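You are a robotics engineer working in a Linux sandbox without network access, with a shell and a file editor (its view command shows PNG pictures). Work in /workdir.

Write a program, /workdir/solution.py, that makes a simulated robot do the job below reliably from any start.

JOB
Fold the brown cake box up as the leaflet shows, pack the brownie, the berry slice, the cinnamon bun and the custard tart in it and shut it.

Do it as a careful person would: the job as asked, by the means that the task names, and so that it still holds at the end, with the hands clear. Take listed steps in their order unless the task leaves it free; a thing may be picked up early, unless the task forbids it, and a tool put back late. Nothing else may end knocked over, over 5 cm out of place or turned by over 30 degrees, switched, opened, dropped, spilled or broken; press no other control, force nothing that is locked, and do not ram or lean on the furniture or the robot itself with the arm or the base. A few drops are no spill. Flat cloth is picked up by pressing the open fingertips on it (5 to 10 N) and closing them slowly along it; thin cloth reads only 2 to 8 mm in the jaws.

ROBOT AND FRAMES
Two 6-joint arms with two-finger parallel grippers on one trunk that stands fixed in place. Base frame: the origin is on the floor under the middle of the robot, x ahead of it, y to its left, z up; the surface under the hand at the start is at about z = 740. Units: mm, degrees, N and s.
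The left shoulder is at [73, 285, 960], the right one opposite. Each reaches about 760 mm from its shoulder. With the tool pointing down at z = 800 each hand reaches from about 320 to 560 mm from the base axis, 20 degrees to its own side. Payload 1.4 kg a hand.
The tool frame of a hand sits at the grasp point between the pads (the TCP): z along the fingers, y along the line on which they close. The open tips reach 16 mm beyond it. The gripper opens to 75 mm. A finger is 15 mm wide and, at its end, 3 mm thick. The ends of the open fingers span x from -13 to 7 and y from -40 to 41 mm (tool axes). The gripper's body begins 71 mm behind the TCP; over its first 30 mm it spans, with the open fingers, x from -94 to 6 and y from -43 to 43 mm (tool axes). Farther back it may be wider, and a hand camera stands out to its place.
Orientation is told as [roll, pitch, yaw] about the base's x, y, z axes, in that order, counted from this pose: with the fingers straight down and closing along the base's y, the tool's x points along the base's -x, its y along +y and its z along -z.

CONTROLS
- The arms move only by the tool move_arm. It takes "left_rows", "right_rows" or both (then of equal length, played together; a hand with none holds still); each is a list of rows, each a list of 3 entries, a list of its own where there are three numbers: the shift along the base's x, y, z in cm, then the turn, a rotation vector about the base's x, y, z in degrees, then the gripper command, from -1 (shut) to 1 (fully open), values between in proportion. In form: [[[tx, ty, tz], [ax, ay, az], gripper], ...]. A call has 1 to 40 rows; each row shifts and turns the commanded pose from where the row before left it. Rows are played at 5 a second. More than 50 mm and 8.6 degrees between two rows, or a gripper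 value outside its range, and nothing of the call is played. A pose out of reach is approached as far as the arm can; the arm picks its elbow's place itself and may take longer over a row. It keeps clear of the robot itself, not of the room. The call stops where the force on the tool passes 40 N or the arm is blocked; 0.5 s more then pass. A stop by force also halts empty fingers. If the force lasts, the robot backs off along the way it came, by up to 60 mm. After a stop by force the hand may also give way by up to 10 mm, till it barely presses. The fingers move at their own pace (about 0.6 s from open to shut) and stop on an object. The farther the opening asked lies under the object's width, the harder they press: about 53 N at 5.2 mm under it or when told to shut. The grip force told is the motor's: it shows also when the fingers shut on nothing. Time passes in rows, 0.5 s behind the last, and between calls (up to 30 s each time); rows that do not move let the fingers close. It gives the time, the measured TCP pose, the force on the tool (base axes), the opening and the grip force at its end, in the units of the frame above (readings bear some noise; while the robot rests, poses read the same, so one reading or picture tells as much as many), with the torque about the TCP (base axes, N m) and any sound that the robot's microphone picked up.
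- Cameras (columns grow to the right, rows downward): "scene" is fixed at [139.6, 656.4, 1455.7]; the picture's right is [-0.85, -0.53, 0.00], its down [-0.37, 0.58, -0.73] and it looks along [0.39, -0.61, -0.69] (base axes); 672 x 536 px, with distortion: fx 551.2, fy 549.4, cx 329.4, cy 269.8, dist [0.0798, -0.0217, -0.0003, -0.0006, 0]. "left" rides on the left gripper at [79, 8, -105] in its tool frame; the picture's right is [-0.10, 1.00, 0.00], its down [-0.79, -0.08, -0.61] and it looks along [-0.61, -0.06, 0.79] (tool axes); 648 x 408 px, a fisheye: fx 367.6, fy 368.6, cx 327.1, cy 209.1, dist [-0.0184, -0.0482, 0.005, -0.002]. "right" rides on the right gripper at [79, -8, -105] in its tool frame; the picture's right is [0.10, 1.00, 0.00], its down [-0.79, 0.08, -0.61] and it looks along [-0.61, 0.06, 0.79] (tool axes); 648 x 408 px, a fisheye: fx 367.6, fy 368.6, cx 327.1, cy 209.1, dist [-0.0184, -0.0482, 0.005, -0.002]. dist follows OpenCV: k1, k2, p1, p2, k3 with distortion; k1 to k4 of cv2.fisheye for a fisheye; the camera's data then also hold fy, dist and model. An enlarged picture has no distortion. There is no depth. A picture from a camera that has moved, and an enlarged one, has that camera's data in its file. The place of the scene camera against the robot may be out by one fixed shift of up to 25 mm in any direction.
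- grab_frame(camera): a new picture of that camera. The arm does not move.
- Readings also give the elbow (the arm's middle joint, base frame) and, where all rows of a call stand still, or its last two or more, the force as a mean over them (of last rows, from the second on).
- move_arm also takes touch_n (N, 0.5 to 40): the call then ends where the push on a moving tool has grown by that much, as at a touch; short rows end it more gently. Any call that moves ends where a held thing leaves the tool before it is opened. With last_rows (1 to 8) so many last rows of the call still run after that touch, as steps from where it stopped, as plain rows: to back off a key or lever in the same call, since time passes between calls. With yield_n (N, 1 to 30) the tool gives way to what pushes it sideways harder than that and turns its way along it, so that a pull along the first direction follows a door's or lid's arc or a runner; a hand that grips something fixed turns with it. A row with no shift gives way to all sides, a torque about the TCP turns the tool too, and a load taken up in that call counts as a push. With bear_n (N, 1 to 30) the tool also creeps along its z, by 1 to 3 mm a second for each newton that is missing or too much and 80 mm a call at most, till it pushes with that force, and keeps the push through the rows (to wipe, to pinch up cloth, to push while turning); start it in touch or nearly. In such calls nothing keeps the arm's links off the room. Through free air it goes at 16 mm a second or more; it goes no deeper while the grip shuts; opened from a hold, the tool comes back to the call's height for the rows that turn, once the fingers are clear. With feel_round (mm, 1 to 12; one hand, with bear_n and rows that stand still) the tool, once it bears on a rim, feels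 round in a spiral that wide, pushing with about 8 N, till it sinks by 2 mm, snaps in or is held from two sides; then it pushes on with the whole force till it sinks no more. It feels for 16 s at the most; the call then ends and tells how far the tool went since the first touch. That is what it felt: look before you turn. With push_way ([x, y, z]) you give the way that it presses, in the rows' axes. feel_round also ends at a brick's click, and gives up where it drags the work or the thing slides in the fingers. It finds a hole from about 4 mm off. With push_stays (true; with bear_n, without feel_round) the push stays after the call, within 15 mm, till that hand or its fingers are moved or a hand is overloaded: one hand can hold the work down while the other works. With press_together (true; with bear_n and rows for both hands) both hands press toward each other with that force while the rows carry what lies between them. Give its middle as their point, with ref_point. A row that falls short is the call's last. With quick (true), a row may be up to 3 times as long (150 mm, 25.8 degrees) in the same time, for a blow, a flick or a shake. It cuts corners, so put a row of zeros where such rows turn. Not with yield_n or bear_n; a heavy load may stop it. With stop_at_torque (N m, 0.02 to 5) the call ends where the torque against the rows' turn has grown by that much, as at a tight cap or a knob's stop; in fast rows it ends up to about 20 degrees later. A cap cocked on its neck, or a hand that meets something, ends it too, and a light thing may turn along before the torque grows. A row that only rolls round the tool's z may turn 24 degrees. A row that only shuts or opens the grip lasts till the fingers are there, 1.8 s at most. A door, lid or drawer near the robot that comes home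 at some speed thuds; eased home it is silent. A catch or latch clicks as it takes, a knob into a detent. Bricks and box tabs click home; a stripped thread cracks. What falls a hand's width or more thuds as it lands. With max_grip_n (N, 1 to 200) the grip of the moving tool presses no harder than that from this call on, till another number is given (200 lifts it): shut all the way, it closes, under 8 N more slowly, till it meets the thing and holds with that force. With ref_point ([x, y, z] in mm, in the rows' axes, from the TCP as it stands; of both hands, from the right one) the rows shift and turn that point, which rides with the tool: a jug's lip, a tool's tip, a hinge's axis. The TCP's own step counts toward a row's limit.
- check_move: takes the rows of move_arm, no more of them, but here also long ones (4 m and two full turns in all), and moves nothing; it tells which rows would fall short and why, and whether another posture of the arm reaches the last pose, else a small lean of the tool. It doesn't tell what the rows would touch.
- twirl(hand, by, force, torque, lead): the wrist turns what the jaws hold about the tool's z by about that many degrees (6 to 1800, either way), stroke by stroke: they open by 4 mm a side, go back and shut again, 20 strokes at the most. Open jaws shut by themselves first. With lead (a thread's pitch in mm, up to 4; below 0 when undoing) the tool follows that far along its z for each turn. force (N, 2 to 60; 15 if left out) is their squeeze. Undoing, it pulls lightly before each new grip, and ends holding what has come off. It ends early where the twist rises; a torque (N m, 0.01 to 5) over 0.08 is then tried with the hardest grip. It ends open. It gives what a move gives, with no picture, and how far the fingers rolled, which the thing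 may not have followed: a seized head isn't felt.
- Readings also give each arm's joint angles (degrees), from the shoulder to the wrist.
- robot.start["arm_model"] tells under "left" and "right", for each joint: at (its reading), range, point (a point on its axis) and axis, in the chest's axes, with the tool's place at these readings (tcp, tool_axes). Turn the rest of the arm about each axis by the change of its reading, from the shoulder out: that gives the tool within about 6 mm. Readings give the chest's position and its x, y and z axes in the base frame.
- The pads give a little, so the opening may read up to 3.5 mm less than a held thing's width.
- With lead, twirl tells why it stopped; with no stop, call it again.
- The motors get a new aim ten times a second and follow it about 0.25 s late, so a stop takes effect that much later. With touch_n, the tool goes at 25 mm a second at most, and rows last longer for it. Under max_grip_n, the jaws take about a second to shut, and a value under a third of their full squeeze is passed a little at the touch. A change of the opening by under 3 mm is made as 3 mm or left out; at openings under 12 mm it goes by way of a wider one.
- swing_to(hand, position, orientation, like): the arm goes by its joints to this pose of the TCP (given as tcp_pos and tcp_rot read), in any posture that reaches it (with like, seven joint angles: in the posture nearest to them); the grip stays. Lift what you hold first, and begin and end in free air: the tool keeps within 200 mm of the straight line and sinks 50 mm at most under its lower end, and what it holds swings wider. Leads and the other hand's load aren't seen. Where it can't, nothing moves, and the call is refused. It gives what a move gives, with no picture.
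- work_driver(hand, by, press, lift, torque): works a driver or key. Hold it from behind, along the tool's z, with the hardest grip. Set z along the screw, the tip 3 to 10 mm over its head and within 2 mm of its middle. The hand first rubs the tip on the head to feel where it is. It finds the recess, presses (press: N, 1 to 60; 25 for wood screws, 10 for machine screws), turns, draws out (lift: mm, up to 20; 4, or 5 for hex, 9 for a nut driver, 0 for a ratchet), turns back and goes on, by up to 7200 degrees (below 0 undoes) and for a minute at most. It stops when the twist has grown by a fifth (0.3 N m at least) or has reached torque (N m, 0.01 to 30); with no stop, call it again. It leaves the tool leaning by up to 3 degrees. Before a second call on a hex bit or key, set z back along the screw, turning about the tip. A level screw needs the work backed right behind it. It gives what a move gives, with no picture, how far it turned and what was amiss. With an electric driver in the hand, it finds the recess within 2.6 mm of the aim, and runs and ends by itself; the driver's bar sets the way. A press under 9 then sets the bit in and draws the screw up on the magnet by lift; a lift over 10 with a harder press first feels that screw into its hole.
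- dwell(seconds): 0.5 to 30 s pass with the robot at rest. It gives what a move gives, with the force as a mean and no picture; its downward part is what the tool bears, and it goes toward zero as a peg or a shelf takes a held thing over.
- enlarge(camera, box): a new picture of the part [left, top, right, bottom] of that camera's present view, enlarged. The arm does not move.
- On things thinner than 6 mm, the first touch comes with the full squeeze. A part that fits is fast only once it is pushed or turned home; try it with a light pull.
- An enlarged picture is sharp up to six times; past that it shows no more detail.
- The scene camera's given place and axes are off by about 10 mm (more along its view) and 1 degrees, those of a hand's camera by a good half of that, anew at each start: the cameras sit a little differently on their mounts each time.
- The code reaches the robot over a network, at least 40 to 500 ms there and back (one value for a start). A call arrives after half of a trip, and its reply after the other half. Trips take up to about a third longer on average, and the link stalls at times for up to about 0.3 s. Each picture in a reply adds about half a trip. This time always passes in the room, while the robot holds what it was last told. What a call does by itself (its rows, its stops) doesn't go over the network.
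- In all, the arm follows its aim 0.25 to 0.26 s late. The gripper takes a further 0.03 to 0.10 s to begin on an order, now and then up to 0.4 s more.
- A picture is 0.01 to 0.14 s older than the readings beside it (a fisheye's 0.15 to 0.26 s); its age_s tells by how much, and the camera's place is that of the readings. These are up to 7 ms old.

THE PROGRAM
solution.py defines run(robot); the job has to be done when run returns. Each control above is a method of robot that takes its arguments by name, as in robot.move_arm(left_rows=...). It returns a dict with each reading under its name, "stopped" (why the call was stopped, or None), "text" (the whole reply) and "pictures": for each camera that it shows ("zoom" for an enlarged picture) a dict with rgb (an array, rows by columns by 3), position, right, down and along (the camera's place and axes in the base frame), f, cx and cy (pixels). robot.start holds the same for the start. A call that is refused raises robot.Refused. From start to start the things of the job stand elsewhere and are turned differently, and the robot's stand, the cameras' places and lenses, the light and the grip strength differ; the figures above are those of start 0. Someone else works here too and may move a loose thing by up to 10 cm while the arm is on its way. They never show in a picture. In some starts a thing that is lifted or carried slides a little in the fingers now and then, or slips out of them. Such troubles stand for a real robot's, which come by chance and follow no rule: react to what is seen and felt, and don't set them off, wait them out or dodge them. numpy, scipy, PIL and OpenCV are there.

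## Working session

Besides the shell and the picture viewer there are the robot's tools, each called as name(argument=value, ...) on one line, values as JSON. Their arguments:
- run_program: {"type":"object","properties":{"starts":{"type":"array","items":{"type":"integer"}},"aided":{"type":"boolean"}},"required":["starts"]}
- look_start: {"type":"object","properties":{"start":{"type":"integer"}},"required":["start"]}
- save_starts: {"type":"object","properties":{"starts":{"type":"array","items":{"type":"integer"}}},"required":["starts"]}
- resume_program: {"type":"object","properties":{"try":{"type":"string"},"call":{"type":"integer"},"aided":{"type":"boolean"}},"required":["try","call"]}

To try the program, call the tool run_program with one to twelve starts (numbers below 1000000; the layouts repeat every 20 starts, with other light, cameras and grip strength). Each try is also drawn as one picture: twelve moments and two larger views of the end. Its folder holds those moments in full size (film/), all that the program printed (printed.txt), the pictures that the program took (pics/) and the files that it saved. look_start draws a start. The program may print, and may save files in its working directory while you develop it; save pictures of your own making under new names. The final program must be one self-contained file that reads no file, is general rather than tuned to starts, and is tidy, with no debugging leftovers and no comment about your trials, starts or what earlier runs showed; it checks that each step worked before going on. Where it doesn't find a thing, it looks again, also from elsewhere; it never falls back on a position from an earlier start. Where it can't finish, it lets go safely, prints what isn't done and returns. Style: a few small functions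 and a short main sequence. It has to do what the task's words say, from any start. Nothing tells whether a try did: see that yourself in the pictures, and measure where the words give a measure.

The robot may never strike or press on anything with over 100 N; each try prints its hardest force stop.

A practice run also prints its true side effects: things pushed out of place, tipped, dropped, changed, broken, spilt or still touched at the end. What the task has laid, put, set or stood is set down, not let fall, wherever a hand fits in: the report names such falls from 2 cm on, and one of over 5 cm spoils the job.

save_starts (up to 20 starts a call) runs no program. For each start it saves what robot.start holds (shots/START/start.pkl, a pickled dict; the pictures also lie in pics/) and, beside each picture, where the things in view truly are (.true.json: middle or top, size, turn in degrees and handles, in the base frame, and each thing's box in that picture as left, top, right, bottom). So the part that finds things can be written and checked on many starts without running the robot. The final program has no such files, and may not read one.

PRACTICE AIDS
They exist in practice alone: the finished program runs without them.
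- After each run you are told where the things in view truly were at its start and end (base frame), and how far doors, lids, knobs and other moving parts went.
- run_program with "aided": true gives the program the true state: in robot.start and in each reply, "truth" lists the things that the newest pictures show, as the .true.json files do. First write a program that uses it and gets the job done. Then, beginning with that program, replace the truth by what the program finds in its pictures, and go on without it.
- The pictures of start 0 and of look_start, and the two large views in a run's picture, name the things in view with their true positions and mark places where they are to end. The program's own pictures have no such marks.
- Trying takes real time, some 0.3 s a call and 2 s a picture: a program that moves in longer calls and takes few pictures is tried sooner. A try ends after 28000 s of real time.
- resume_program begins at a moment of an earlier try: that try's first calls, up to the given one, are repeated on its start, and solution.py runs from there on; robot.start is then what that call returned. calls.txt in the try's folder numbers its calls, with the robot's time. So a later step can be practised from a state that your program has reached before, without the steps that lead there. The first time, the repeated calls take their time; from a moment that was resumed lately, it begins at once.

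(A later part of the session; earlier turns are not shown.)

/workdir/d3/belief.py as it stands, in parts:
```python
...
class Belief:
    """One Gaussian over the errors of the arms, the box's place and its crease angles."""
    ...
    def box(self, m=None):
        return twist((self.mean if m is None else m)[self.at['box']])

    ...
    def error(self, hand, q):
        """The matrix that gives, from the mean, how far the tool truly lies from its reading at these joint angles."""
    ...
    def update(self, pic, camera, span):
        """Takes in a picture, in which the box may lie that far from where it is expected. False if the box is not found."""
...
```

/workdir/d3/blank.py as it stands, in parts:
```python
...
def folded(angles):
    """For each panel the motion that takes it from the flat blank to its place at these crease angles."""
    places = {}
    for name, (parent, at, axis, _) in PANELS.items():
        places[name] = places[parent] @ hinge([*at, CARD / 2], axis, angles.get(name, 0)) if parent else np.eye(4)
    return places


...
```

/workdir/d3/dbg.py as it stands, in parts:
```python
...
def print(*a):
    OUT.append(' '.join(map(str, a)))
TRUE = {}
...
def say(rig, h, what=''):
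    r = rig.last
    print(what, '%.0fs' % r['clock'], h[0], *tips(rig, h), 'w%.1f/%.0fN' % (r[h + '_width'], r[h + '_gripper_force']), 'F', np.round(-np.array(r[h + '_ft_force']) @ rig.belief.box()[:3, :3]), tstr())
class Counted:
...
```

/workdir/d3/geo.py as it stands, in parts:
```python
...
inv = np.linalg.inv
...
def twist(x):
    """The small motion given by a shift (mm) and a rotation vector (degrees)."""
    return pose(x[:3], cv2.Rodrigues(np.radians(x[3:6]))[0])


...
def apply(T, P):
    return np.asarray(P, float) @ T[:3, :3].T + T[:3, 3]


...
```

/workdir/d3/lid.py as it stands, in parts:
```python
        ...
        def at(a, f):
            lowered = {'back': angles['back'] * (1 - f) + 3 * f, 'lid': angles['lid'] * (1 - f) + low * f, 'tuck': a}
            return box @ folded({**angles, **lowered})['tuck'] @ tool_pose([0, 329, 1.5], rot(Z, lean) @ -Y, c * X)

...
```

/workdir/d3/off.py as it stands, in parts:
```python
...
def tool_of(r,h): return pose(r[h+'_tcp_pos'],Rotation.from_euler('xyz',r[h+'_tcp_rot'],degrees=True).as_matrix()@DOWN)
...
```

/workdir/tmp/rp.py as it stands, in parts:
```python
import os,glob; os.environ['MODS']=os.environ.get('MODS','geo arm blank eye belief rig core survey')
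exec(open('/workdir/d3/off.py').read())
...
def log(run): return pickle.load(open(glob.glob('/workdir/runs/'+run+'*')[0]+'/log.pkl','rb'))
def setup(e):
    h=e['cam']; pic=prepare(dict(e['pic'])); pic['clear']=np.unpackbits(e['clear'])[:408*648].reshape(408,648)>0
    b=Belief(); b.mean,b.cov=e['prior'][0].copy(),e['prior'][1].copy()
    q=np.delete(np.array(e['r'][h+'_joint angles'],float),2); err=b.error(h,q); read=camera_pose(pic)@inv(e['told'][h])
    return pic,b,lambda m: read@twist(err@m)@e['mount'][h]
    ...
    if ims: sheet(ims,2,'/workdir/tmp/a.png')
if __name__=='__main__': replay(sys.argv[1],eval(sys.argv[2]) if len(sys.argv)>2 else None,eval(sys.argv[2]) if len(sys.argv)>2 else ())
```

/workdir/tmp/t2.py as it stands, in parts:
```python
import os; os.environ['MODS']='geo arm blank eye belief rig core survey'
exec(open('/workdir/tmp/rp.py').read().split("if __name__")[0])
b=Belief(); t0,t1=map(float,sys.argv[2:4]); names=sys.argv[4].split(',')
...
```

run_program(starts=[40,42,46,51,54,57], aided=true)

```text
start 40: the program ran to its end; ended at 1472 s after 605 calls; force stops 0; side effects: none; picture: runs/083_start40/film.png
truly, at the start (base frame, mm): brown cake box middle [326.0, 50.0, 741.0], turned -36.0 degrees; brownie middle [448.0, -179.0, 759.0], turned -60.0 degrees; brown cake box inside top [327.0, 51.0, 743.0], turned -36.0 degrees; berry slice middle [490.0, -258.0, 759.0], turned -66.0 degrees; cinnamon bun middle [365.0, -223.0, 761.0], turned -43.0 degrees; custard tart middle [407.0, -300.0, 759.0], turned -63.0 degrees; brown cake box front wall middle [258.0, -46.0, 741.0], turned to -0.0 degrees (shut 90.0, open 0.0); brown cake box left side middle [235.0, 115.0, 741.0], turned to 0.0 degrees (shut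 90.0, open 0.0); brown cake box left front ear middle [167.0, 20.0, 741.0], turned to -0.0 degrees (shut 90.0, open 0.0); brown cake box wall top middle [241.0, -69.0, 741.0], turned to -0.0 degrees (shut 90.0, open 0.0); serving slate middle [428.0, -240.0, 744.0], turned -63.0 degrees; brown cake box inner wall middle [224.0, -92.0, 741.0], turned to 0.0 degrees (shut 90.0, open 0.0); brown cake box right side middle [417.0, -16.0, 741.0], turned to 0.0 degrees (shut 90.0, open 0.0); brown cake box right front ear middle [349.0, -111.0, 741.0], turned to -0.0 degrees (shut 90.0, open 0.0); brown cake box back wall middle [395.0, 145.0, 741.0], turned to -0.0 degrees (shut 90.0, open 0.0); brown cake box left back ear middle [304.0, 210.0, 741.0], turned to 0.0 degrees (shut 90.0, open 0.0)
truly, at the end (base frame, mm): brown cake box left back ear middle [349.0, 198.0, 767.0], turned to 89.5 degrees (shut 90.0, open 0.0); brown cake box back wall middle [403.0, 177.0, 767.0], turned to 87.7 degrees (shut 90.0, open 0.0); brown cake box left lid wing middle [294.0, 131.0, 769.0], turned to 96.4 degrees (shut 90.0, open 0.0); brown cake box left side middle [286.0, 129.0, 767.0], turned to 89.9 degrees (shut 90.0, open 0.0); brown cake box lid middle [368.0, 100.0, 789.0], turned to 94.5 degrees (shut 90.0, open 0.0); brown cake box wall top middle [328.0, 13.0, 793.0], turned to 84.7 degrees (shut 90.0, open 0.0); brown cake box right side middle [443.0, 57.0, 767.0], turned to 89.6 degrees (shut 90.0, open 0.0); brown cake box inner wall middle [329.0, 16.0, 768.0], turned to 94.5 degrees (shut 90.0, open 0.0); brown cake box front wall middle [326.0, 10.0, 767.0], turned to 89.5 degrees (shut 90.0, open 0.0); leaflet middle [693.0, 185.0, 873.0], turned -104.0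 degrees; serving slate middle [428.0, -240.0, 744.0], turned -63.0 degrees
truly, parts that move: brown cake box front wall turns from 90 (shut) to 0 (open) degrees: -0 at the start, -0 to 90.6 on the way, 89.5 at the end; brown cake box left side turns from 90 (shut) to 0 (open) degrees: 0 at the start, 0 to 133.2 on the way, 89.9 at the end; brown cake box left front ear turns from 90 (shut) to 0 (open) degrees: -0 at the start, -0 to 163.7 on the way, 89.6 at the end; brown cake box wall top turns from 90 (shut) to 0 (open) degrees: -0 at the start, -0 to 98.4 on the way, 84.7 at the end; brown cake box inner wall turns from 90 (shut) to 0 (open) degrees: 0 at the start, 0 to 108.7 on the way, 94.5 at the end; brown cake box right side turns from 90 (shut) to 0 (open) degrees: 0 at the start, 0 to 149 on the way, 89.6 at the end; brown cake box right front ear turns from 90 (shut) to 0 (open) degrees: -0 at the start, -24.4 to 162.7 on the way, 89.6 at the end; brown cake box back wall turns from 90 (shut) to 0 (open) degrees: -0 at the start, -1.1 to 90.5 on the way, 87.7 at the end
a 0s b 513s c 691s d 796s e 878s f 1147s g 1393s h 1471s | 0 retries

start 42: the program ran to its end; ended at 1054 s after 495 calls; force stops 0; side effects: none; picture: runs/083_start42/film.png
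truly, at the start (base frame, mm): brown cake box middle [469.0, 113.0, 741.0], turned 15.0 degrees; brownie middle [667.0, -244.0, 759.0], turned 168.0 degrees; brown cake box inside top [469.0, 115.0, 743.0], turned 15.0 degrees; berry slice middle [581.0, -223.0, 759.0], turned 162.0 degrees; cinnamon bun middle [690.0, -153.0, 761.0], turned -175.0 degrees; custard tart middle [604.0, -133.0, 759.0], turned 165.0 degrees; brown cake box left front ear middle [392.0, -30.0, 741.0], turned to -0.0 degrees (shut 90.0, open 0.0); brown cake box left side middle [361.0, 84.0, 741.0], turned to 0.0 degrees (shut 90.0, open 0.0); brown cake box inner wall middle [515.0, -55.0, 741.0], turned to 0.0 degrees (shut 90.0, open 0.0); brown cake box left back ear middle [331.0, 196.0, 741.0], turned to 0.0 degrees (shut 90.0, open 0.0); brown cake box wall top middle [508.0, -28.0, 741.0], turned to -0.0 degrees (shut 90.0, open 0.0); brown cake box front wall middle [500.0, 0.0, 741.0], turned to -0.0 degrees (shut 90.0, open 0.0); brown cake box back wall middle [439.0, 226.0, 741.0], turned to -0.0 degrees (shut 90.0, open 0.0); serving slate middle [635.0, -188.0, 744.0], turned 165.0 degrees; brown cake box left lid wing middle [310.0, 311.0, 741.0], turned to 0.0 degrees (shut 90.0, open 0.0); brown cake box right front ear middle [608.0, 29.0, 741.0], turned to -0.0 degrees (shut 90.0, open 0.0)
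truly, at the end (base frame, mm): brown cake box middle [445.0, 165.0, 741.0], turned -4.0 degrees; brownie middle [667.0, -244.0, 759.0], turned 168.0 degrees; brown cake box inside top [445.0, 166.0, 743.0], turned -4.0 degrees; berry slice middle [581.0, -223.0, 759.0], turned 162.0 degrees; cinnamon bun middle [690.0, -153.0, 761.0], turned -175.0 degrees; custard tart middle [604.0, -133.0, 759.0], turned 165.0 degrees; brown cake box left lid wing middle [364.0, 305.0, 862.0], turned to 65.9 degrees (shut 90.0, open 0.0); brown cake box lid flap middle [457.0, 343.0, 958.0], turned to -16.3 degrees (shut 90.0, open 0.0); brown cake box lid middle [455.0, 316.0, 855.0], turned to 44.9 degrees (shut 90.0, open 0.0); brown cake box left back ear middle [393.0, 257.0, 767.0], turned to 89.2 degrees (shut 90.0, open 0.0); brown cake box left side middle [359.0, 170.0, 767.0], turned to 90.4 degrees (shut 90.0, open 0.0); brown cake box back wall middle [453.0, 277.0, 756.0], turned to 33.5 degrees (shut 90.0, open 0.0); brown cake box right lid wing middle [557.0, 310.0, 858.0], turned to 0.1 degrees (shut 90.0, open 0.0); brown cake box right back ear middle [509.0, 250.0, 767.0], turned to 88.4 degrees (shut 90.0, open 0.0); brown cake box wall top middle [439.0, 76.0, 793.0], turned to 86.5 degrees (shut 90.0, open 0.0); brown cake box right side middle [532.0, 159.0, 767.0], turned to 89.1 degrees (shut 90.0, open 0.0)
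truly, parts that move: brown cake box left front ear turns from 90 (shut) to 0 (open) degrees: -0 at the start, -0 to 165 on the way, 89.6 at the end; brown cake box left side turns from 90 (shut) to 0 (open) degrees: 0 at the start, 0 to 131.6 on the way, 90.4 at the end; brown cake box inner wall turns from 90 (shut) to 0 (open) degrees: 0 at the start, 0 to 108.8 on the way, 92.7 at the end; brown cake box left back ear turns from 90 (shut) to 0 (open) degrees: 0 at the start, 0 to 166.3 on the way, 89.2 at the end; brown cake box wall top turns from 90 (shut) to 0 (open) degrees: -0 at the start, -0 to 98.3 on the way, 86.5 at the end; brown cake box front wall turns from 90 (shut) to 0 (open) degrees: -0 at the start, -0 to 90.7 on the way, 89.5 at the end; brown cake box back wall turns from 90 (shut) to 0 (open) degrees: -0 at the start, -1.9 to 87.4 on the way, 33.5 at the end; brown cake box left lid wing turns from 90 (shut) to 0 (open) degrees: 0 at the start, 0 to 128.6 on the way, 65.9 at the end
a 0s b 361s c 569s d 659s e 734s | 6 retries CRASH Trouble('could not fold a wing in') [('fold_lid_flaps', 1508), ('until', 1049)] T[445 165 741 -4.0 inner=93 rim=86 back=34 wing-=66 lid=45 tuck=-16]

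start 46: the program ran to its end; ended at 918 s after 403 calls; force stops 0; side effects: none; picture: runs/083_start46/film.png
truly, at the start (base frame, mm): brown cake box middle [374.0, 293.0, 741.0], turned -22.0 degrees; brownie middle [354.0, -113.0, 759.0], turned 72.0 degrees; brown cake box inside top [375.0, 295.0, 743.0], turned -22.0 degrees; berry slice middle [384.0, -29.0, 759.0], turned 66.0 degrees; cinnamon bun middle [442.0, -145.0, 761.0], turned 89.0 degrees; custard tart middle [471.0, -62.0, 759.0], turned 69.0 degrees; brown cake box wall top middle [319.0, 158.0, 741.0], turned to -0.0 degrees (shut 90.0, open 0.0); brown cake box front wall middle [330.0, 185.0, 741.0], turned to -0.0 degrees (shut 90.0, open 0.0); brown cake box inner wall middle [309.0, 132.0, 741.0], turned to 0.0 degrees (shut 90.0, open 0.0); brown cake box left front ear middle [226.0, 227.0, 741.0], turned to -0.0 degrees (shut 90.0, open 0.0); brown cake box right front ear middle [434.0, 142.0, 741.0], turned to -0.0 degrees (shut 90.0, open 0.0); brown cake box left side middle [270.0, 336.0, 741.0], turned to 0.0 degrees (shut 90.0, open 0.0); brown cake box right side middle [478.0, 251.0, 741.0], turned to 0.0 degrees (shut 90.0, open 0.0); brown cake box back wall middle [418.0, 402.0, 741.0], turned to -0.0 degrees (shut 90.0, open 0.0); brown cake box left back ear middle [314.0, 444.0, 741.0], turned to 0.0 degrees (shut 90.0, open 0.0); serving slate middle [413.0, -87.0, 744.0], turned 69.0 degrees
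truly, at the end (base frame, mm): brown cake box middle [321.0, 217.0, 742.0], turned -2.0 degrees; brownie middle [352.0, -122.0, 759.0], turned 75.0 degrees; brown cake box inside top [321.0, 219.0, 743.0], turned -2.0 degrees; berry slice middle [379.0, -37.0, 759.0], turned 69.0 degrees; cinnamon bun middle [442.0, -150.0, 761.0], turned 92.0 degrees; custard tart middle [467.0, -66.0, 759.0], turned 72.0 degrees; brown cake box left back ear middle [257.0, 308.0, 775.0], turned to 89.9 degrees (shut 90.0, open 0.0); brown cake box right back ear middle [384.0, 303.0, 769.0], turned to 89.5 degrees (shut 90.0, open 0.0); brown cake box back wall middle [325.0, 334.0, 742.0], turned to 0.0 degrees (shut 90.0, open 0.0); brown cake box right side middle [408.0, 213.0, 767.0], turned to 86.7 degrees (shut 90.0, open 0.0); brown cake box left side middle [226.0, 221.0, 766.0], turned to 72.2 degrees (shut 90.0, open 0.0); brown cake box lid middle [330.0, 446.0, 741.0], turned to -0.0 degrees (shut 90.0, open 0.0); brown cake box left front ear middle [250.0, 129.0, 775.0], turned to 84.3 degrees (shut 90.0, open 0.0); brown cake box left lid wing middle [228.0, 454.0, 742.0], turned to 0.1 degrees (shut 90.0, open 0.0); brown cake box right front ear middle [376.0, 123.0, 769.0], turned to 84.0 degrees (shut 90.0, open 0.0); brown cake box right lid wing middle [432.0, 445.0, 742.0], turned to 0.0 degrees (shut 90.0, open 0.0)
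truly, parts that move: brown cake box wall top turns from 90 (shut) to 0 (open) degrees: -0 at the start, -0.7 to 1.4 on the way, 1.3 at the end; brown cake box front wall turns from 90 (shut) to 0 (open) degrees: -0 at the start, -0 to 17.7 on the way, 17.4 at the end; brown cake box inner wall turns from 90 (shut) to 0 (open) degrees: 0 at the start, -0.4 to 1.3 on the way, 1.2 at the end; brown cake box left front ear turns from 90 (shut) to 0 (open) degrees: -0 at the start, -0.3 to 163.1 on the way, 84.3 at the end; brown cake box right front ear turns from 90 (shut) to 0 (open) degrees: -0 at the start, -23.6 to 163.9 on the way, 84 at the end; brown cake box left side turns from 90 (shut) to 0 (open) degrees: 0 at the start, 0 to 134.3 on the way, 72.2 at the end; brown cake box right side turns from 90 (shut) to 0 (open) degrees: 0 at the start, 0 to 148.8 on the way, 86.7 at the end; brown cake box back wall turns from 90 (shut) to 0 (open) degrees: -0 at the start, -1.3 to 0.2 on the way, 0 at the end
a 0s b 555s c 741s | 3 retries CRASH Trouble('could not fold the front wall') [('raise_front', 1399), ('until', 1049)] T[321 217 742 -2.0 front=17]

start 51: the program ran to its end; ended at 1432 s after 621 calls; force stops 0; side effects: none; picture: runs/083_start51/film.png
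truly, at the start (base frame, mm): brown cake box middle [282.0, 141.0, 741.0], turned -10.0 degrees; brownie middle [297.0, -278.0, 759.0], turned 138.0 degrees; brown cake box inside top [282.0, 143.0, 743.0], turned -10.0 degrees; berry slice middle [234.0, -215.0, 759.0], turned 132.0 degrees; cinnamon bun middle [363.0, -211.0, 761.0], turned 155.0 degrees; custard tart middle [300.0, -150.0, 759.0], turned 135.0 degrees; serving slate middle [298.0, -213.0, 744.0], turned 135.0 degrees; brown cake box front wall middle [261.0, 25.0, 741.0], turned to -0.0 degrees (shut 90.0, open 0.0); brown cake box right front ear middle [372.0, 6.0, 741.0], turned to -0.0 degrees (shut 90.0, open 0.0); brown cake box right side middle [392.0, 121.0, 741.0], turned to 0.0 degrees (shut 90.0, open 0.0); brown cake box wall top middle [256.0, -3.0, 741.0], turned to -0.0 degrees (shut 90.0, open 0.0); brown cake box inner wall middle [251.0, -31.0, 741.0], turned to 0.0 degrees (shut 90.0, open 0.0); brown cake box left front ear middle [151.0, 45.0, 741.0], turned to -0.0 degrees (shut 90.0, open 0.0); brown cake box left side middle [171.0, 161.0, 741.0], turned to 0.0 degrees (shut 90.0, open 0.0); brown cake box back wall middle [302.0, 256.0, 741.0], turned to -0.0 degrees (shut 90.0, open 0.0); brown cake box right back ear middle [413.0, 236.0, 741.0], turned to 0.0 degrees (shut 90.0, open 0.0)
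truly, at the end (base frame, mm): brown cake box middle [471.0, 147.0, 741.0], turned 14.0 degrees; brownie middle [297.0, -278.0, 759.0], turned 138.0 degrees; brown cake box inside top [470.0, 149.0, 743.0], turned 14.0 degrees; berry slice middle [234.0, -215.0, 759.0], turned 132.0 degrees; cinnamon bun middle [363.0, -211.0, 761.0], turned 155.0 degrees; custard tart middle [300.0, -150.0, 759.0], turned 135.0 degrees; brown cake box left back ear middle [384.0, 219.0, 774.0], turned to 85.2 degrees (shut 90.0, open 0.0); brown cake box right back ear middle [506.0, 247.0, 768.0], turned to 90.4 degrees (shut 90.0, open 0.0); brown cake box back wall middle [442.0, 261.0, 742.0], turned to 0.5 degrees (shut 90.0, open 0.0); brown cake box left side middle [380.0, 124.0, 766.0], turned to 73.3 degrees (shut 90.0, open 0.0); brown cake box right side middle [555.0, 169.0, 767.0], turned to 88.1 degrees (shut 90.0, open 0.0); brown cake box lid middle [415.0, 370.0, 742.0], turned to -0.6 degrees (shut 90.0, open 0.0); brown cake box inner wall middle [495.0, 49.0, 797.0], turned to 78.3 degrees (shut 90.0, open 0.0); brown cake box left lid wing middle [315.0, 348.0, 742.0], turned to 1.4 degrees (shut 90.0, open 0.0); brown cake box left front ear middle [429.0, 45.0, 774.0], turned to 87.4 degrees (shut 90.0, open 0.0); brown cake box right lid wing middle [513.0, 398.0, 742.0], turned to 0.6 degrees (shut 90.0, open 0.0)
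truly, parts that move: brown cake box front wall turns from 90 (shut) to 0 (open) degrees: -0 at the start, -0 to 90.7 on the way, 50.8 at the end; brown cake box right front ear turns from 90 (shut) to 0 (open) degrees: -0 at the start, -24.7 to 163.3 on the way, 86.5 at the end; brown cake box right side turns from 90 (shut) to 0 (open) degrees: 0 at the start, 0 to 149 on the way, 88.1 at the end; brown cake box wall top turns from 90 (shut) to 0 (open) degrees: -0 at the start, -6.4 to 70.9 on the way, 28.6 at the end; brown cake box inner wall turns from 90 (shut) to 0 (open) degrees: 0 at the start, 0 to 134 on the way, 78.3 at the end; brown cake box left front ear turns from 90 (shut) to 0 (open) degrees: -0 at the start, -0 to 164.3 on the way, 87.4 at the end; brown cake box left side turns from 90 (shut) to 0 (open) degrees: 0 at the start, 0 to 130.3 on the way, 73.3 at the end; brown cake box back wall turns from 90 (shut) to 0 (open) degrees: -0 at the start, -2.7 to 14.6 on the way, 0.5 at the end
a 0s b 565s c 765s | 6 retries CRASH Trouble('could not fold the front wall') [('raise_front', 1399), ('until', 1049)] T[471 147 741 14.0 front=51 rim=29 inner=78]

start 54: the program ran to its end; ended at 1035 s after 450 calls; force stops 0; side effects: none; picture: runs/083_start54/film.png
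truly, at the start (base frame, mm): brown cake box middle [407.0, 114.0, 741.0], turned 32.0 degrees; brownie middle [585.0, -319.0, 759.0], turned 25.0 degrees; brown cake box inside top [406.0, 115.0, 743.0], turned 32.0 degrees; berry slice middle [667.0, -284.0, 759.0], turned 19.0 degrees; cinnamon bun middle [622.0, -405.0, 761.0], turned 42.0 degrees; custard tart middle [703.0, -370.0, 759.0], turned 22.0 degrees; brown cake box left side middle [312.0, 55.0, 741.0], turned to 0.0 degrees (shut 90.0, open 0.0); brown cake box left back ear middle [250.0, 154.0, 741.0], turned to 0.0 degrees (shut 90.0, open 0.0); brown cake box left front ear middle [374.0, -45.0, 741.0], turned to -0.0 degrees (shut 90.0, open 0.0); brown cake box back wall middle [345.0, 213.0, 741.0], turned to -0.0 degrees (shut 90.0, open 0.0); brown cake box front wall middle [469.0, 14.0, 741.0], turned to -0.0 degrees (shut 90.0, open 0.0); brown cake box wall top middle [484.0, -11.0, 741.0], turned to -0.0 degrees (shut 90.0, open 0.0); brown cake box left lid wing middle [198.0, 258.0, 741.0], turned to 0.0 degrees (shut 90.0, open 0.0); brown cake box inner wall middle [499.0, -35.0, 741.0], turned to -0.0 degrees (shut 90.0, open 0.0); brown cake box right side middle [502.0, 173.0, 741.0], turned to -0.0 degrees (shut 90.0, open 0.0); brown cake box lid middle [286.0, 309.0, 741.0], turned to -0.0 degrees (shut 90.0, open 0.0)
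truly, at the end (base frame, mm): brown cake box middle [429.0, 174.0, 741.0], turned -3.0 degrees; brownie middle [585.0, -319.0, 759.0], turned 25.0 degrees; brown cake box inside top [429.0, 175.0, 743.0], turned -3.0 degrees; berry slice middle [667.0, -284.0, 759.0], turned 19.0 degrees; cinnamon bun middle [622.0, -405.0, 761.0], turned 42.0 degrees; custard tart middle [703.0, -370.0, 759.0], turned 22.0 degrees; brown cake box left lid wing middle [347.0, 303.0, 862.0], turned to 71.4 degrees (shut 90.0, open 0.0); brown cake box lid flap middle [437.0, 338.0, 961.0], turned to -21.9 degrees (shut 90.0, open 0.0); brown cake box lid middle [436.0, 317.0, 856.0], turned to 48.7 degrees (shut 90.0, open 0.0); brown cake box left back ear middle [376.0, 265.0, 767.0], turned to 89.9 degrees (shut 90.0, open 0.0); brown cake box left side middle [343.0, 178.0, 767.0], turned to 90.4 degrees (shut 90.0, open 0.0); brown cake box right lid wing middle [538.0, 313.0, 860.0], turned to 0.1 degrees (shut 90.0, open 0.0); brown cake box back wall middle [435.0, 286.0, 756.0], turned to 34.5 degrees (shut 90.0, open 0.0); brown cake box right back ear middle [492.0, 261.0, 768.0], turned to 85.3 degrees (shut 90.0, open 0.0); brown cake box wall top middle [425.0, 85.0, 793.0], turned to 82.6 degrees (shut 90.0, open 0.0); brown cake box right side middle [516.0, 169.0, 767.0], turned to 89.0 degrees (shut 90.0, open 0.0)
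truly, parts that move: brown cake box left side turns from 90 (shut) to 0 (open) degrees: 0 at the start, 0 to 125.7 on the way, 90.4 at the end; brown cake box left back ear turns from 90 (shut) to 0 (open) degrees: 0 at the start, -1.3 to 165.1 on the way, 89.9 at the end; brown cake box left front ear turns from 90 (shut) to 0 (open) degrees: -0 at the start, -1.3 to 163.1 on the way, 89.6 at the end; brown cake box back wall turns from 90 (shut) to 0 (open) degrees: -0 at the start, -1.1 to 85 on the way, 34.5 at the end; brown cake box front wall turns from 90 (shut) to 0 (open) degrees: -0 at the start, -0 to 90.6 on the way, 89.5 at the end; brown cake box wall top turns from 90 (shut) to 0 (open) degrees: -0 at the start, -0 to 98.5 on the way, 82.6 at the end; brown cake box left lid wing turns from 90 (shut) to 0 (open) degrees: 0 at the start, 0 to 132.3 on the way, 71.4 at the end; brown cake box inner wall turns from 90 (shut) to 0 (open) degrees: -0 at the start, -0 to 108.5 on the way, 96.6 at the end
a 0s b 343s c 537s d 642s e 724s | 5 retries CRASH Trouble('could not fold a wing in') [('fold_lid_flaps', 1508), ('until', 1049)] T[429 174 741 -3.0 back=34 wing-=71 ear++=85 tuck=-22]

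start 57: the program ran to its end; ended at 1197 s after 535 calls; force stops 4, the hardest at 46 N; side effects: none; picture: runs/083_start57/film.png
truly, at the start (base frame, mm): brown cake box middle [431.0, 277.0, 741.0], turned -25.0 degrees; brownie middle [533.0, -55.0, 759.0], turned -95.0 degrees; brown cake box inside top [432.0, 279.0, 743.0], turned -25.0 degrees; berry slice middle [521.0, -144.0, 759.0], turned -101.0 degrees; cinnamon bun middle [440.0, -43.0, 761.0], turned -78.0 degrees; custard tart middle [429.0, -130.0, 759.0], turned -98.0 degrees; brown cake box left front ear middle [281.0, 217.0, 741.0], turned to -0.0 degrees (shut 90.0, open 0.0); brown cake box wall top middle [371.0, 144.0, 741.0], turned to -0.0 degrees (shut 90.0, open 0.0); brown cake box inner wall middle [359.0, 118.0, 741.0], turned to 0.0 degrees (shut 90.0, open 0.0); brown cake box front wall middle [383.0, 171.0, 741.0], turned to -0.0 degrees (shut 90.0, open 0.0); brown cake box left side middle [329.0, 324.0, 741.0], turned to 0.0 degrees (shut 90.0, open 0.0); brown cake box right front ear middle [485.0, 124.0, 741.0], turned to -0.0 degrees (shut 90.0, open 0.0); brown cake box right side middle [533.0, 231.0, 741.0], turned to 0.0 degrees (shut 90.0, open 0.0); brown cake box left back ear middle [378.0, 430.0, 741.0], turned to 0.0 degrees (shut 90.0, open 0.0); brown cake box back wall middle [480.0, 384.0, 741.0], turned to -0.0 degrees (shut 90.0, open 0.0); brown cake box right back ear middle [582.0, 337.0, 741.0], turned to 0.0 degrees (shut 90.0, open 0.0)
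truly, at the end (base frame, mm): brown cake box middle [345.0, 189.0, 742.0], turned -12.0 degrees; brownie middle [526.0, -59.0, 759.0], turned -92.0 degrees; brown cake box inside top [345.0, 190.0, 743.0], turned -12.0 degrees; berry slice middle [519.0, -147.0, 759.0], turned -98.0 degrees; cinnamon bun middle [433.0, -51.0, 761.0], turned -75.0 degrees; custard tart middle [427.0, -139.0, 759.0], turned -95.0 degrees; brown cake box left back ear middle [300.0, 291.0, 773.0], turned to 85.8 degrees (shut 90.0, open 0.0); brown cake box right back ear middle [420.0, 263.0, 768.0], turned to 90.2 degrees (shut 90.0, open 0.0); brown cake box back wall middle [369.0, 303.0, 741.0], turned to -0.0 degrees (shut 90.0, open 0.0); brown cake box right side middle [430.0, 170.0, 767.0], turned to 88.0 degrees (shut 90.0, open 0.0); brown cake box left side middle [254.0, 208.0, 766.0], turned to 75.6 degrees (shut 90.0, open 0.0); brown cake box inner wall middle [324.0, 91.0, 799.0], turned to 64.9 degrees (shut 90.0, open 0.0); brown cake box lid middle [392.0, 413.0, 741.0], turned to 0.0 degrees (shut 90.0, open 0.0); brown cake box left front ear middle [263.0, 114.0, 773.0], turned to 85.3 degrees (shut 90.0, open 0.0); brown cake box right front ear middle [383.0, 88.0, 768.0], turned to 85.8 degrees (shut 90.0, open 0.0); brown cake box right lid wing middle [493.0, 395.0, 742.0], turned to 0.1 degrees (shut 90.0, open 0.0)
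truly, parts that move: brown cake box left front ear turns from 90 (shut) to 0 (open) degrees: -0 at the start, -0 to 162.6 on the way, 85.3 at the end; brown cake box wall top turns from 90 (shut) to 0 (open) degrees: -0 at the start, -0 to 72.7 on the way, 39.8 at the end; brown cake box inner wall turns from 90 (shut) to 0 (open) degrees: 0 at the start, 0 to 110.4 on the way, 64.9 at the end; brown cake box front wall turns from 90 (shut) to 0 (open) degrees: -0 at the start, -0 to 90.6 on the way, 52.2 at the end; brown cake box left side turns from 90 (shut) to 0 (open) degrees: 0 at the start, 0 to 132.6 on the way, 75.6 at the end; brown cake box right front ear turns from 90 (shut) to 0 (open) degrees: -0 at the start, -26.1 to 161.6 on the way, 85.8 at the end; brown cake box right side turns from 90 (shut) to 0 (open) degrees: 0 at the start, 0 to 149.5 on the way, 88 at the end; brown cake box left back ear turns from 90 (shut) to 0 (open) degrees: 0 at the start, 0 to 162.6 on the way, 85.8 at the end
a 0s b 482s c 692s | 4 retries CRASH Trouble('could not fold the front wall') [('raise_front', 1399), ('until', 1049)] T[345 189 742 -12.0 rim=40 inner=65 front=52 side-=76]
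```

```bash
cd /workdir; for s in 46 51 57; do echo "--- $s"; sed -n '/mark c/,$p' runs/083_start$s/trace.txt | cut -c1-170; done
```

```text
--- 46
== mark c call 341 741s T[409 262 742 -2.0 ear--=85 ear+-=85 side-=72 ear-+=90 ear++=90]
  place room -6 [310. 220.  -3.]
  room 49 (20, 1, -35, 1)
     front=9/11 ear+-=88/84 
  place room -7 [310. 245.  -3.]
     front=17/18 ear+-=88/84 
  room -6 (35, 0, -1) (15, -1, 28)
  ! 808 ["left hand out of reach: row 2 (row 2: the arm would meet the robot's body; short by 18.0 mm and 0.0 degrees)"]
Another try to fold the front wall: the left hand missed the card.
  ! 815 ['left hand out of reach: row 1 (row 1: joint 4 at its end (1 is at the shoulder); short by 30.0 mm and 1.0 degrees)']
     
  place room -6 [310. 220.  -3.]
  room 58 (0, 1, 25, -1)
     
  room -6 (35, 0, -1) (0, -1, 15)
  ! 851 ["left hand out of reach: row 4 (row 4: the arm would meet the robot's body; short by 12.0 mm and 0.0 degrees)"]
Another try to fold the front wall: the left hand missed the card.
     
  place room -6 [310. 220.  -3.]
  room 58 (0, 1, 25, -1)
     
  room -6 (35, 0, -1) (15, -1, 28)
  ! 905 ["left hand out of reach: row 4 (row 4: the arm would meet the robot's body; short by 11.0 mm and 0.0 degrees)"]
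Another try to fold the front wall: the left hand missed the card.
     
CRASH Trouble('could not fold the front wall') [('raise_front', 1399), ('until', 1049)] T[321 217 742 -2.0 front=17]
--- 51
== mark c call 306 765s T[400 220 742 -11.0 ear+-=87 ear--=87 ear++=91 ear-+=85]
  place room 19 [390. 195.  21.]
  room 36 (20, -1, -35, 1)
     front=17/16 
  room 19 (50, 25, 1) (15, -1, 28)
  66/6/6 89/6/5 91/20/12 91/58/12 90/68/23 90/70/46 90/71/72 90/71/91
  closed w8.8 90 69 111 88
Another try to fold the front wall: the right hand cannot reach [468. 130. 839.].
     front=44/49 rim=55/39 inner=53/66 
  49/39/66 49/39/66 55/39/66 62/39/66 70/31/84 78/2/121 88/32/120 90/39/125
  closed w8.8 90 60 120 89
Another try to fold the front wall: the right hand cannot reach [473. 132. 839.].
     front=46/52 rim=44/26 inner=65/79 
  52/26/79 52/26/79 56/26/79 62/26/79 70/19/96 80/-2/124 88/-3/134 90/36/125
  closed w8.8 90 60 120 90
Another try to fold the front wall: the right hand cannot reach [481. 121. 839.].
     front=46/52 rim=44/28 inner=66/78 
  51/28/78 51/28/78 56/28/78 62/28/78 71/19/98 81/-4/126 90/34/126 90/36/126
  closed w8.8 90 60 119 89
Another try to fold the front wall: the right hand cannot reach [503. 108. 839.].
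     front=47/52 rim=44/25 inner=64/79 side+=88/88 
  52/25/79 52/25/79 52/25/79 52/25/79 62/10/106 69/12/108 73/12/108 74/13/108
  closed w45.9 79 4 118 92
Another try to fold the front wall: the right hand cannot reach [511.  97. 839.].
     front=47/52 rim=43/25 inner=64/79 
  52/25/79 52/25/79 55/25/79 61/25/79 70/15/101 80/-4/126 84/-2/128 90/36/127
  closed w8.8 90 60 120 89
Another try to fold the front wall: the right hand cannot reach [518.  90. 838.].
     front=44/51 rim=45/29 inner=67/78 
CRASH Trouble('could not fold the front wall') [('raise_front', 1399), ('until', 1049)] T[471 147 741 14.0 front=51 rim=29 inner=78]
--- 57
== mark c call 274 692s T[401 247 742 -10.0 ear--=86 side-=72 ear+-=86 ear-+=86 ear++=91]
  place room 5 [330. 195. -11.]
  room 51 (20, 1, -35, 1)
     front=17/16 
  room 5 (35, 25, 1) (15, -1, 15)
  ! 742 ["right hand out of reach: row 3 (row 3: the arm would meet the robot's body; short by 8.0 mm and 1.0 degrees)"]
  12/1/1 12/1/1 12/1/1 12/1/1 12/1/1 12/1/1 12/1/1 12/1/1
  closed w0.0 12 1 1 86
  ! 780 ['right hand out of reach: row 9 (row 9: joint 4 at its end (1 is at the shoulder); short by 5.0 mm and 0.0 degrees)']
  ! 823 ['right hand out of reach: row 1 (row 1: joint 4 at its end (1 is at the shoulder); short by 29.0 mm and 5.0 degrees)']
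  ! 825 ['left hand out of reach: row 6 (row 6: the arm would meet the other arm; short by 15.0 mm and 3.0 degrees)', 'the right forearm leant on something, up to 4 N']
  ! 836 ['the right forearm leant on something, up to 5 N']
     front=17/12 rim=45/1 inner=12/1 ?rim 
  ! 877 ['stopped in row 7: the force at 44 N']
Another try to fold the front wall: the right hand ran into something.
     front=13/12 rim=25/1 inner=55/1 
  65/6/5 88/6/5 91/21/13 91/52/12 90/67/24 90/69/46 90/70/72 89/73/89
  closed w9.0 90 70 110 88
     front=37/48 rim=33/40 inner=80/65 
  48/40/65 48/40/65 59/40/65 90/40/65 90/40/65 90/40/65 87/43/65 81/47/77
  ! 1050 ['stopped in row 6: the force at 45 N']
Another try to fold the front wall: the right hand ran into something.
     front=52/52 rim=45/40 inner=57/65 
  ! 1118 ['stopped in row 2: the force at 41 N']
Another try to fold the front wall: the right hand ran into something.
     rim=44/40 inner=58/65 
  52/40/65 52/40/65 58/40/65 90/40/65 90/40/65 90/40/65 82/46/68 81/45/78
  ! 1182 ['stopped in row 6: the force at 46 N']
Another try to fold the front wall: the right hand ran into something.
     rim=46/40 inner=56/65 
CRASH Trouble('could not fold the front wall') [('raise_front', 1399), ('until', 1049)] T[345 189 742 -12.0 rim=40 inner=65 front=52 side-=76]
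```

```bash
cd /workdir; for s in 40 42 54; do echo "--- $s"; sed -n '/mark c/,/mark d/p' runs/083_start$s/trace.txt | cut -c1-170 | grep -v mark; done;  for s in 40 42 54; do echo "--- $s"; sed -n '/mark e/,/mark f/p' runs/083_start$s/trace.txt | cut -c1-150| grep -v mark; done
```

```text
--- 40
  place room 14 [350. 220.   5.]
  room 55 (30, 1, -35, 1)
     front=17/16 
  room 14 (50, 25, 1) (15, -1, 28)
  65/7/6 88/6/5 91/21/13 91/53/12 91/79/11 90/98/12 90/98/37 90/98/58
  closed w9.0 90 76 104 89
  ! 783 ['heard: click, click']
     front=91/90 rim=82/81 inner=98/98 side-=91/91 side+=89/89 
--- 42
  place room 26 [370. 170.   5.]
  room 32 (0, -1, -35, 1)
     front=17/17 
  room 27 (50, 25, 1) (15, -1, 15)
  66/6/5 88/6/5 91/21/12 91/60/12 91/84/10 90/98/15 90/98/45 90/98/59
  closed w9.2 90 77 103 89
  ! 645 ['heard: click, click']
     front=90/90 rim=82/80 inner=98/98 side-=90/91 side+=89/89 
--- 54
  place room 27 [370. 170.   5.]
  room 31 (0, -1, -35, 1)
     front=16/16 
  room 24 (50, 25, 1) (15, -1, 15)
  64/6/6 84/6/6 90/15/12 91/48/13 91/79/11 90/98/12 90/98/35 90/98/58
  closed w9.0 90 76 104 89
  ! 629 ['heard: click, click']
     front=90/90 rim=82/81 inner=98/98 side-=91/91 ear--=90/90 
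--- 40
  place room 6 [430. 220.   8.]
  room 11 (135, 12, -15, 0, 1)
  rolled 127 w2.9 [-4. -2. -1.]
     back=33/38 tuck=-0/-9 wing-=60/61 
  room 27 (135, 12, 0, 0, -1)
  rolled 134 w2.0 [4. 2. 1.]
     back=31/38 tuck=0/-9 wing-=71/72 
  room 14 (-25, 1)
  squeezed 172 w5.5
     back=30/38 tuck=-2/-6 wing-=95/97 
  place room 3 [375. 165.  14.]
  room 8 (135, 30, 20, 15, -1)
  rolled 132 w2.3 [1. 1. 1.]
     lid=48/49 tuck=-5/-10 wing+=66/69 
  place room 12 [375. 140.  30.]
  room 33 (0, -1)
  squeezed 172 w5.2
     wing+=93/97 
  place room 12 [380. 170.   0.]
  room 33 (38, 40, -1)
  rolled 117 w2.0 [ 2. -1. -2.]
     back=18/32 tuck=58/60 wing+=97/97 
--- 42
  place room 8 [450. 170.   0.]
  room 11 (135, 12, -15, 0, 1)
  rolled 129 w3.3 [-2. -3. -1.]
     back=32/36 lid=39/39 tuck=0/-15 wing-=64/66 
  room 39 (-25, 1)
Another try to fold a wing in: the left hand missed the card.
     tuck=-1/-16 
  room 12 (40, -30, -1)
  place room 12 [430. 170.   0.]
  room 12 (-25, 1)
Another try to fold a wing in: the left hand missed the card.
     tuck=0/-16 
  room 12 (40, -30, -1)
  place room 12 [430. 170.   0.]
  room 12 (-25, 1)
Another try to fold a wing in: the left hand missed the card.
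     lid=44/44 tuck=-1/-14 
  room 12 (40, -30, -1)
  place room 12 [430. 170.   0.]
  room 12 (-25, 1)
Another try to fold a wing in: the left hand missed the card.
     inner=98/93 tuck=-2/-16 
  room 12 (40, -30, -1)
  place room 12 [430. 170.   0.]
  room 12 (-25, 1)
Another try to fold a wing in: the left hand missed the card.
     rim=82/86 inner=98/93 tuck=-1/-16 
  room 12 (40, -30, -1)
  place room 12 [430. 170.   0.]
  room 12 (-25, 1)
Another try to fold a wing in: the left hand missed the card.
     rim=82/86 inner=98/93 tuck=-1/-16 
CRASH Trouble('could not fold a wing in') [('fold_lid_flaps', 1508), ('until', 1049)] T[445 165 741 -4.0 inner=93 rim=86 back=34 wing-=66 lid=45 tuck=
--- 54
  place room 10 [450. 170.   0.]
  room 11 (135, 12, -15, 0, 1)
  rolled 120 w3.1 [ 1. -6. -3.]
     back=32/36 lid=38/37 tuck=0/-21 wing-=60/63 
  room 12 (135, 12, -15, -20, 1)
  rolled 132 w2.1 [ 3.  1. -1.]
     back=31/36 tuck=-1/-22 wing-=69/71 
  room 42 (-25, 1)
Another try to fold a wing in: the left hand missed the card.
     back=28/28 lid=45/44 tuck=-1/-22 
  room 11 (40, -30, -1)
  place room 12 [430. 170.   0.]
  room 12 (-25, 1)
Another try to fold a wing in: the left hand missed the card.
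     lid=48/47 tuck=0/-22 
  room 12 (40, -30, -1)
  place room 12 [430. 170.   0.]
  room 12 (-25, 1)
Another try to fold a wing in: the left hand missed the card.
     back=31/31 tuck=0/-22 
  room 12 (40, -30, -1)
  place room 12 [430. 170.   0.]
  room 12 (-25, 1)
Another try to fold a wing in: the left hand missed the card.
     tuck=-0/-22 
  room 12 (40, -30, -1)
  place room 12 [430. 170.   0.]
  room 12 (-25, 1)
Another try to fold a wing in: the left hand missed the card.
     back=35/34 tuck=1/-22 
CRASH Trouble('could not fold a wing in') [('fold_lid_flaps', 1508), ('until', 1049)] T[429 174 741 -3.0 back=34 wing-=71 ear++=85 tuck=-22]
```

```bash
cd /workdir; cat tmp/rp.py | head -20; cat > tmp/t3.py <<'E'
import os; os.environ['MODS']='geo arm blank eye belief rig core survey'
exec(open('/workdir/tmp/rp.py').read().split("if __name__")[0])
# t3 RUN t0 t1 hand panel : tips in the frame of a panel at its TRUE angles
b=Belief(); t0,t1=map(float,sys.argv[2:4]); hand=sys.argv[4]; panel=eval(sys.argv[5]); show=sys.argv[6].split(',')
N={'front wall':'front','wall top':'rim','inner wall':'inner','back wall':'back','lid':'lid','lid flap':'tuck'}
for n,s in (('left',-1),('right',1)): N.update({n+' side':('side',s),n+' front ear':('ear',s,-1),n+' back ear':('ear',s,1),n+' lid wing':('wing',s)})
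A={};tb={}
for k,e in enumerate(log(sys.argv[1])):
    r=e['r']
    tr={t['name'].replace('brown cake box','').strip():t for t in r.get('truth') or []}
    A.update({N[n]:t['now'] for n,t in tr.items() if n in N}); tb=tr.get('',tb)
    if 'pic' in e:
        b.mean=e['mean']; off=np.r_[b.box()[:2,3]-tb.get('centre',[0,0])[:2]], b.mean[b.at['box']][5]-tb.get('yaw',0)
        if t0<=r['clock']<=t1: print(k,'look',e['cam'],e['score'],off[0].round())
        continue
    if 'cakes' in e or not t0<=r['clock']<=t1: continue
    q=np.delete(np.array(r[hand+'_joint angles'],float),2); F=b.box()@(folded(A)[panel]); T=inv(F)@tool_of(r,hand)@twist(b.error(hand,q)@b.mean); w=r[hand+'_width']
    print(k,'%.0f'%r['clock'],*apply(T,[[0,w/2,16],[0,-w/2,16]]).round().astype(int),'w%.0f'%w,'F',(-np.array(r[hand+'_ft_force'])@F[:3,:3]).round().astype(int),[round(A.get(N[n],-999)) for n in show],tb.get('centre',[0,0])[:2],tb.get('yaw'),tb.get('tilt') or '')
E
mkdir -p tmp/x; python3 - <<'E'
import re
s=open('/workdir/tmp/rp.py').read(); print([l for l in s.split('\n') if 'glob' in l])
E
```

```text
import os,glob; os.environ['MODS']=os.environ.get('MODS','geo arm blank eye belief rig core survey')
exec(open('/workdir/d3/off.py').read())
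def short(k): return k if isinstance(k, str) else k[0] + ''.join('-+'[s > 0] for s in k[1:])
def log(run): return pickle.load(open(glob.glob('/workdir/runs/'+run+'*')[0]+'/log.pkl','rb'))
def setup(e):
    h=e['cam']; pic=prepare(dict(e['pic'])); pic['clear']=np.unpackbits(e['clear'])[:408*648].reshape(408,648)>0
    b=Belief(); b.mean,b.cov=e['prior'][0].copy(),e['prior'][1].copy()
    q=np.delete(np.array(e['r'][h+'_joint angles'],float),2); err=b.error(h,q); read=camera_pose(pic)@inv(e['told'][h])
    return pic,b,lambda m: read@twist(err@m)@e['mount'][h]
def overlay(pic,b,cam,label=''):
    im=pic['rgb'].copy(); i,uv,n,o=visible_edges(pic,b.places(b.mean,cam)); dots(im,uv[o]); dots(im,uv[~o],(255,0,0)); cv2.putText(im,label,(5,20),0,.6,(255,255,0),2); return im
def replay(run,which=None,show=()):
    ims=[]
    for k,e in enumerate(log(run)):
        if 'pic' not in e or which and k not in which: continue
        pic,b,cam=setup(e); u=b.unsure()
        if not u and not which: continue
        pri={c:(b.angles()[c],b.spread(c)[0]) for c in u}; t0=time.time()
        ok=b.update(pic,cam,e['span']); A=b.angles()
        tr=lambda c:e['true'].get(c,{}).get('now',np.nan)
["import os,glob; os.environ['MODS']=os.environ.get('MODS','geo arm blank eye belief rig core survey')", "def log(run): return pickle.load(open(glob.glob('/workdir/runs/'+run+'*')[0]+'/log.pkl','rb'))"]
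```

```bash
cd /workdir; python3 tmp/t3.py 083_start42 750 860 left "'lid'" "back wall,lid,lid flap,left lid wing"; echo; python3 tmp/t3.py 083_start40 940 1010 left "'lid'" "back wall,lid,lid flap,left lid wing"
```

```text
381 758 [-233  334 -263] [-177  331 -214] w75 F [ 1  0 -1] [36, 50, 0, 0] [453.0, 167.0] 0.0 
382 760 [-233  334 -262] [-177  331 -214] w75 F [2 2 0] [36, 50, 0, 0] [453.0, 167.0] 0.0 
383 761 [-233  334 -262] [-177  331 -214] w75 F [ 1  1 -2] [36, 50, 0, 0] [453.0, 167.0] 0.0 
384 765 [-120  333  -21] [-107  332   40] w61 F [2 1 0] [36, 50, 0, 0] [453.0, 167.0] 0.0 
385 look left (np.int64(194), np.int64(308)) [-2.  4.]
386 767 [-122  284  -20] [-110  283   40] w61 F [ 1 -2  0] [36, 50, 0, 0] [453.0, 167.0] 0.0 
387 769 [-117  282    5] [-117  282    8] w2 F [ 4 -1  0] [36, 50, -8, 9] [453.0, 167.0] 0.0 
388 774 [-79 271  20] [-77 271  19] w2 F [-2 -1  2] [36, 36, -36, 99] [457.0, 162.0] 2.0 
389 775 [-69 270  12] [-67 270  10] w3 F [-2 -2  2] [36, 36, -32, 129] [453.0, 164.0] 4.0 
390 778 [-88 273  55] [-86 272  56] w2 F [-1 -2  1] [36, 38, -33, 76] [459.0, 165.0] 0.0 
391 780 [-104  273   58] [-76 272  65] w28 F [0 0 0] [36, 39, -15, 66] [459.0, 164.0] 0.0 
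392 782 [-105  320   67] [-78 319  74] w28 F [0 2 0] [36, 39, -15, 66] [459.0, 164.0] 0.0 
393 785 [-107  330   14] [-107  311   87] w75 F [3 1 0] [36, 39, -15, 66] [459.0, 164.0] 0.0 
394 look left (np.int64(217), np.int64(238)) [-1.  4.]
395 791 [-131  344  -26] [-131  347   24] w50 F [-2 -1  1] [36, 39, -15, 66] [459.0, 164.0] 0.0 
396 look left (np.int64(145), np.int64(223)) [1. 3.]
397 793 [-136  279  -18] [-137  282   22] w40 F [ 0 -1  0] [36, 39, -15, 66] [459.0, 164.0] 0.0 
398 797 [-69 269 -41] [-69 277 -10] w32 F [6 0 0] [36, 49, -14, 89] [470.0, 158.0] -6.0 
399 800 [-67 272 -30] [-67 272 -30] w0 F [ 1 -1  1] [36, 51, -14, 91] [470.0, 157.0] -6.0 
400 803 [-86 352 -22] [-85 355   4] w27 F [1 2 0] [36, 42, -16, 66] [469.0, 157.0] -5.0 
401 806 [-86 352 -22] [-85 355   4] w27 F [0 0 0] [36, 42, -16, 66] [468.0, 158.0] -5.0 
402 812 [-86 356  -1] [-85 357  26] w27 F [0 1 0] [31, 42, -16, 66] [468.0, 158.0] -5.0 
403 814 [-102  330   25] [-103  309   96] w75 F [ 0 -1  0] [31, 42, -16, 66] [468.0, 158.0] -5.0 
404 look left (np.int64(235), np.int64(271)) [-0.  5.]
405 822 [-280  390 -199] [-219  377 -157] w75 F [ 0 -1  0] [31, 42, -16, 66] [468.0, 158.0] -5.0 
406 827 [-280  390 -199] [-219  377 -157] w75 F [0 0 0] [31, 42, -16, 66] [468.0, 158.0] -5.0 
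407 look right (np.int64(209), np.int64(266)) [-38.  12.]
408 829 [-214  392 -210] [-157  378 -164] w75 F [ 0 -1  0] [31, 42, -16, 66] [468.0, 158.0] -5.0 
409 831 [-214  393 -209] [-157  379 -163] w75 F [ 1 -2 -1] [31, 42, -16, 66] [468.0, 161.0] -5.0 
410 833 [-214  393 -209] [-157  379 -163] w75 F [ 0 -1  0] [31, 42, -16, 66] [442.0, 166.0] -2.0 1
411 835 [-214  393 -209] [-157  379 -163] w75 F [ 0 -1  0] [31, 42, -16, 66] [436.0, 165.0] -1.0 
412 836 [-214  393 -209] [-157  379 -163] w75 F [ 1 -1  0] [31, 42, -16, 66] [436.0, 165.0] -1.0 
413 838 [-131  350   -6] [-131  350   43] w50 F [-1 -1  1] [31, 42, -16, 66] [436.0, 165.0] -1.0 
414 look left (np.int64(171), np.int64(233)) [0. 3.]
415 840 [-138  283   -7] [-138  283   32] w40 F [ 0 -1 -1] [31, 42, -16, 66] [436.0, 165.0] -1.0 
416 844 [-70 276 -21] [-69 280  10] w32 F [7 1 0] [31, 49, -13, 88] [447.0, 157.0] -6.0 
417 847 [-67 279  -6] [-67 279  -6] w0 F [ 2 -1  1] [31, 49, -13, 90] [447.0, 157.0] -6.0 
418 850 [-86 356   5] [-86 357  32] w27 F [0 1 0] [31, 42, -16, 66] [444.0, 158.0] -4.0 
419 853 [-86 356   5] [-86 356  32] w27 F [1 1 0] [31, 42, -16, 66] [443.0, 159.0] -3.0 
420 859 [-86 355  -2] [-86 356  25] w27 F [-1  0  0] [33, 42, -16, 66] [443.0, 159.0] -3.0 

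391 943 [-105  327  -29] [-105  324   46] w75 F [1 1 0] [38, 50, -9, 61] [433.0, 225.0] 6.0 
392 look left (np.int64(231), np.int64(277)) [14. -5.]
393 954 [-63 330  20] [-121  328    0] w62 F [ 1 -3  1] [38, 50, -9, 61] [433.0, 225.0] 6.0 
394 look left (np.int64(96), np.int64(115)) [15. -5.]
395 957 [-62 280  23] [-120  279    3] w62 F [-1  0  1] [38, 50, -9, 61] [433.0, 225.0] 6.0 
396 959 [-92 279  13] [-94 279  12] w2 F [2 0 1] [38, 50, -9, 72] [432.0, 225.0] 6.0 
397 962 [-69 278  11] [-71 279  11] w2 F [3 1 0] [38, 50, -9, 118] [432.0, 225.0] 6.0 
398 963 [-62 278   7] [-64 279   8] w2 F [ 4  1 -1] [38, 50, -9, 134] [432.0, 225.0] 6.0 
399 966 [-90 278  12] [-92 278  11] w2 F [ 0 -1  0] [38, 51, -9, 76] [432.0, 225.0] 6.0 
400 968 [-77 278  17] [-104  278   10] w28 F [-1 -1  1] [38, 50, -9, 72] [432.0, 225.0] 6.0 
401 970 [-75 327  13] [-102  327    6] w28 F [0 2 1] [38, 50, -9, 72] [432.0, 225.0] 6.0 
402 974 [-106  325  -27] [-107  323   48] w74 F [ 1  0 -1] [38, 50, -9, 72] [432.0, 225.0] 6.0 
403 look left (np.int64(216), np.int64(272)) [15. -4.]
404 981 [-130  342  -36] [-129  347   13] w50 F [-2 -1  1] [38, 50, -9, 72] [432.0, 224.0] 6.0 
405 look left (np.int64(191), np.int64(261)) [16. -4.]
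406 984 [-138  276  -26] [-139  281   14] w40 F [0 0 1] [38, 50, -9, 72] [432.0, 224.0] 6.0 
407 987 [-70 268 -34] [-70 275  -3] w32 F [ 4  0 -1] [38, 56, -6, 129] [432.0, 224.0] 6.0 
408 992 [-69 270 -30] [-69 271 -25] w6 F [ 5 -1  0] [38, 57, -5, 172] [432.0, 224.0] 6.0 
409 993 [-56 274 -35] [-56 279  15] w50 F [-1  0  0] [38, 50, -6, 97] [432.0, 224.0] 6.0 
410 997 [-131  342  -32] [-131  348   17] w50 F [ 1  1 -1] [38, 50, -6, 97] [432.0, 224.0] 6.0 
411 999 [-106  326  -23] [-106  323   52] w75 F [ 1  1 -1] [38, 50, -6, 97] [432.0, 224.0] 6.0 
412 look left (np.int64(214), np.int64(247)) [-57. -59.]
413 1008 [ -31  374 -285] [  11  363 -225] w75 F [0 0 1] [31, 50, -6, 97] [432.0, 224.0] 6.0 
```

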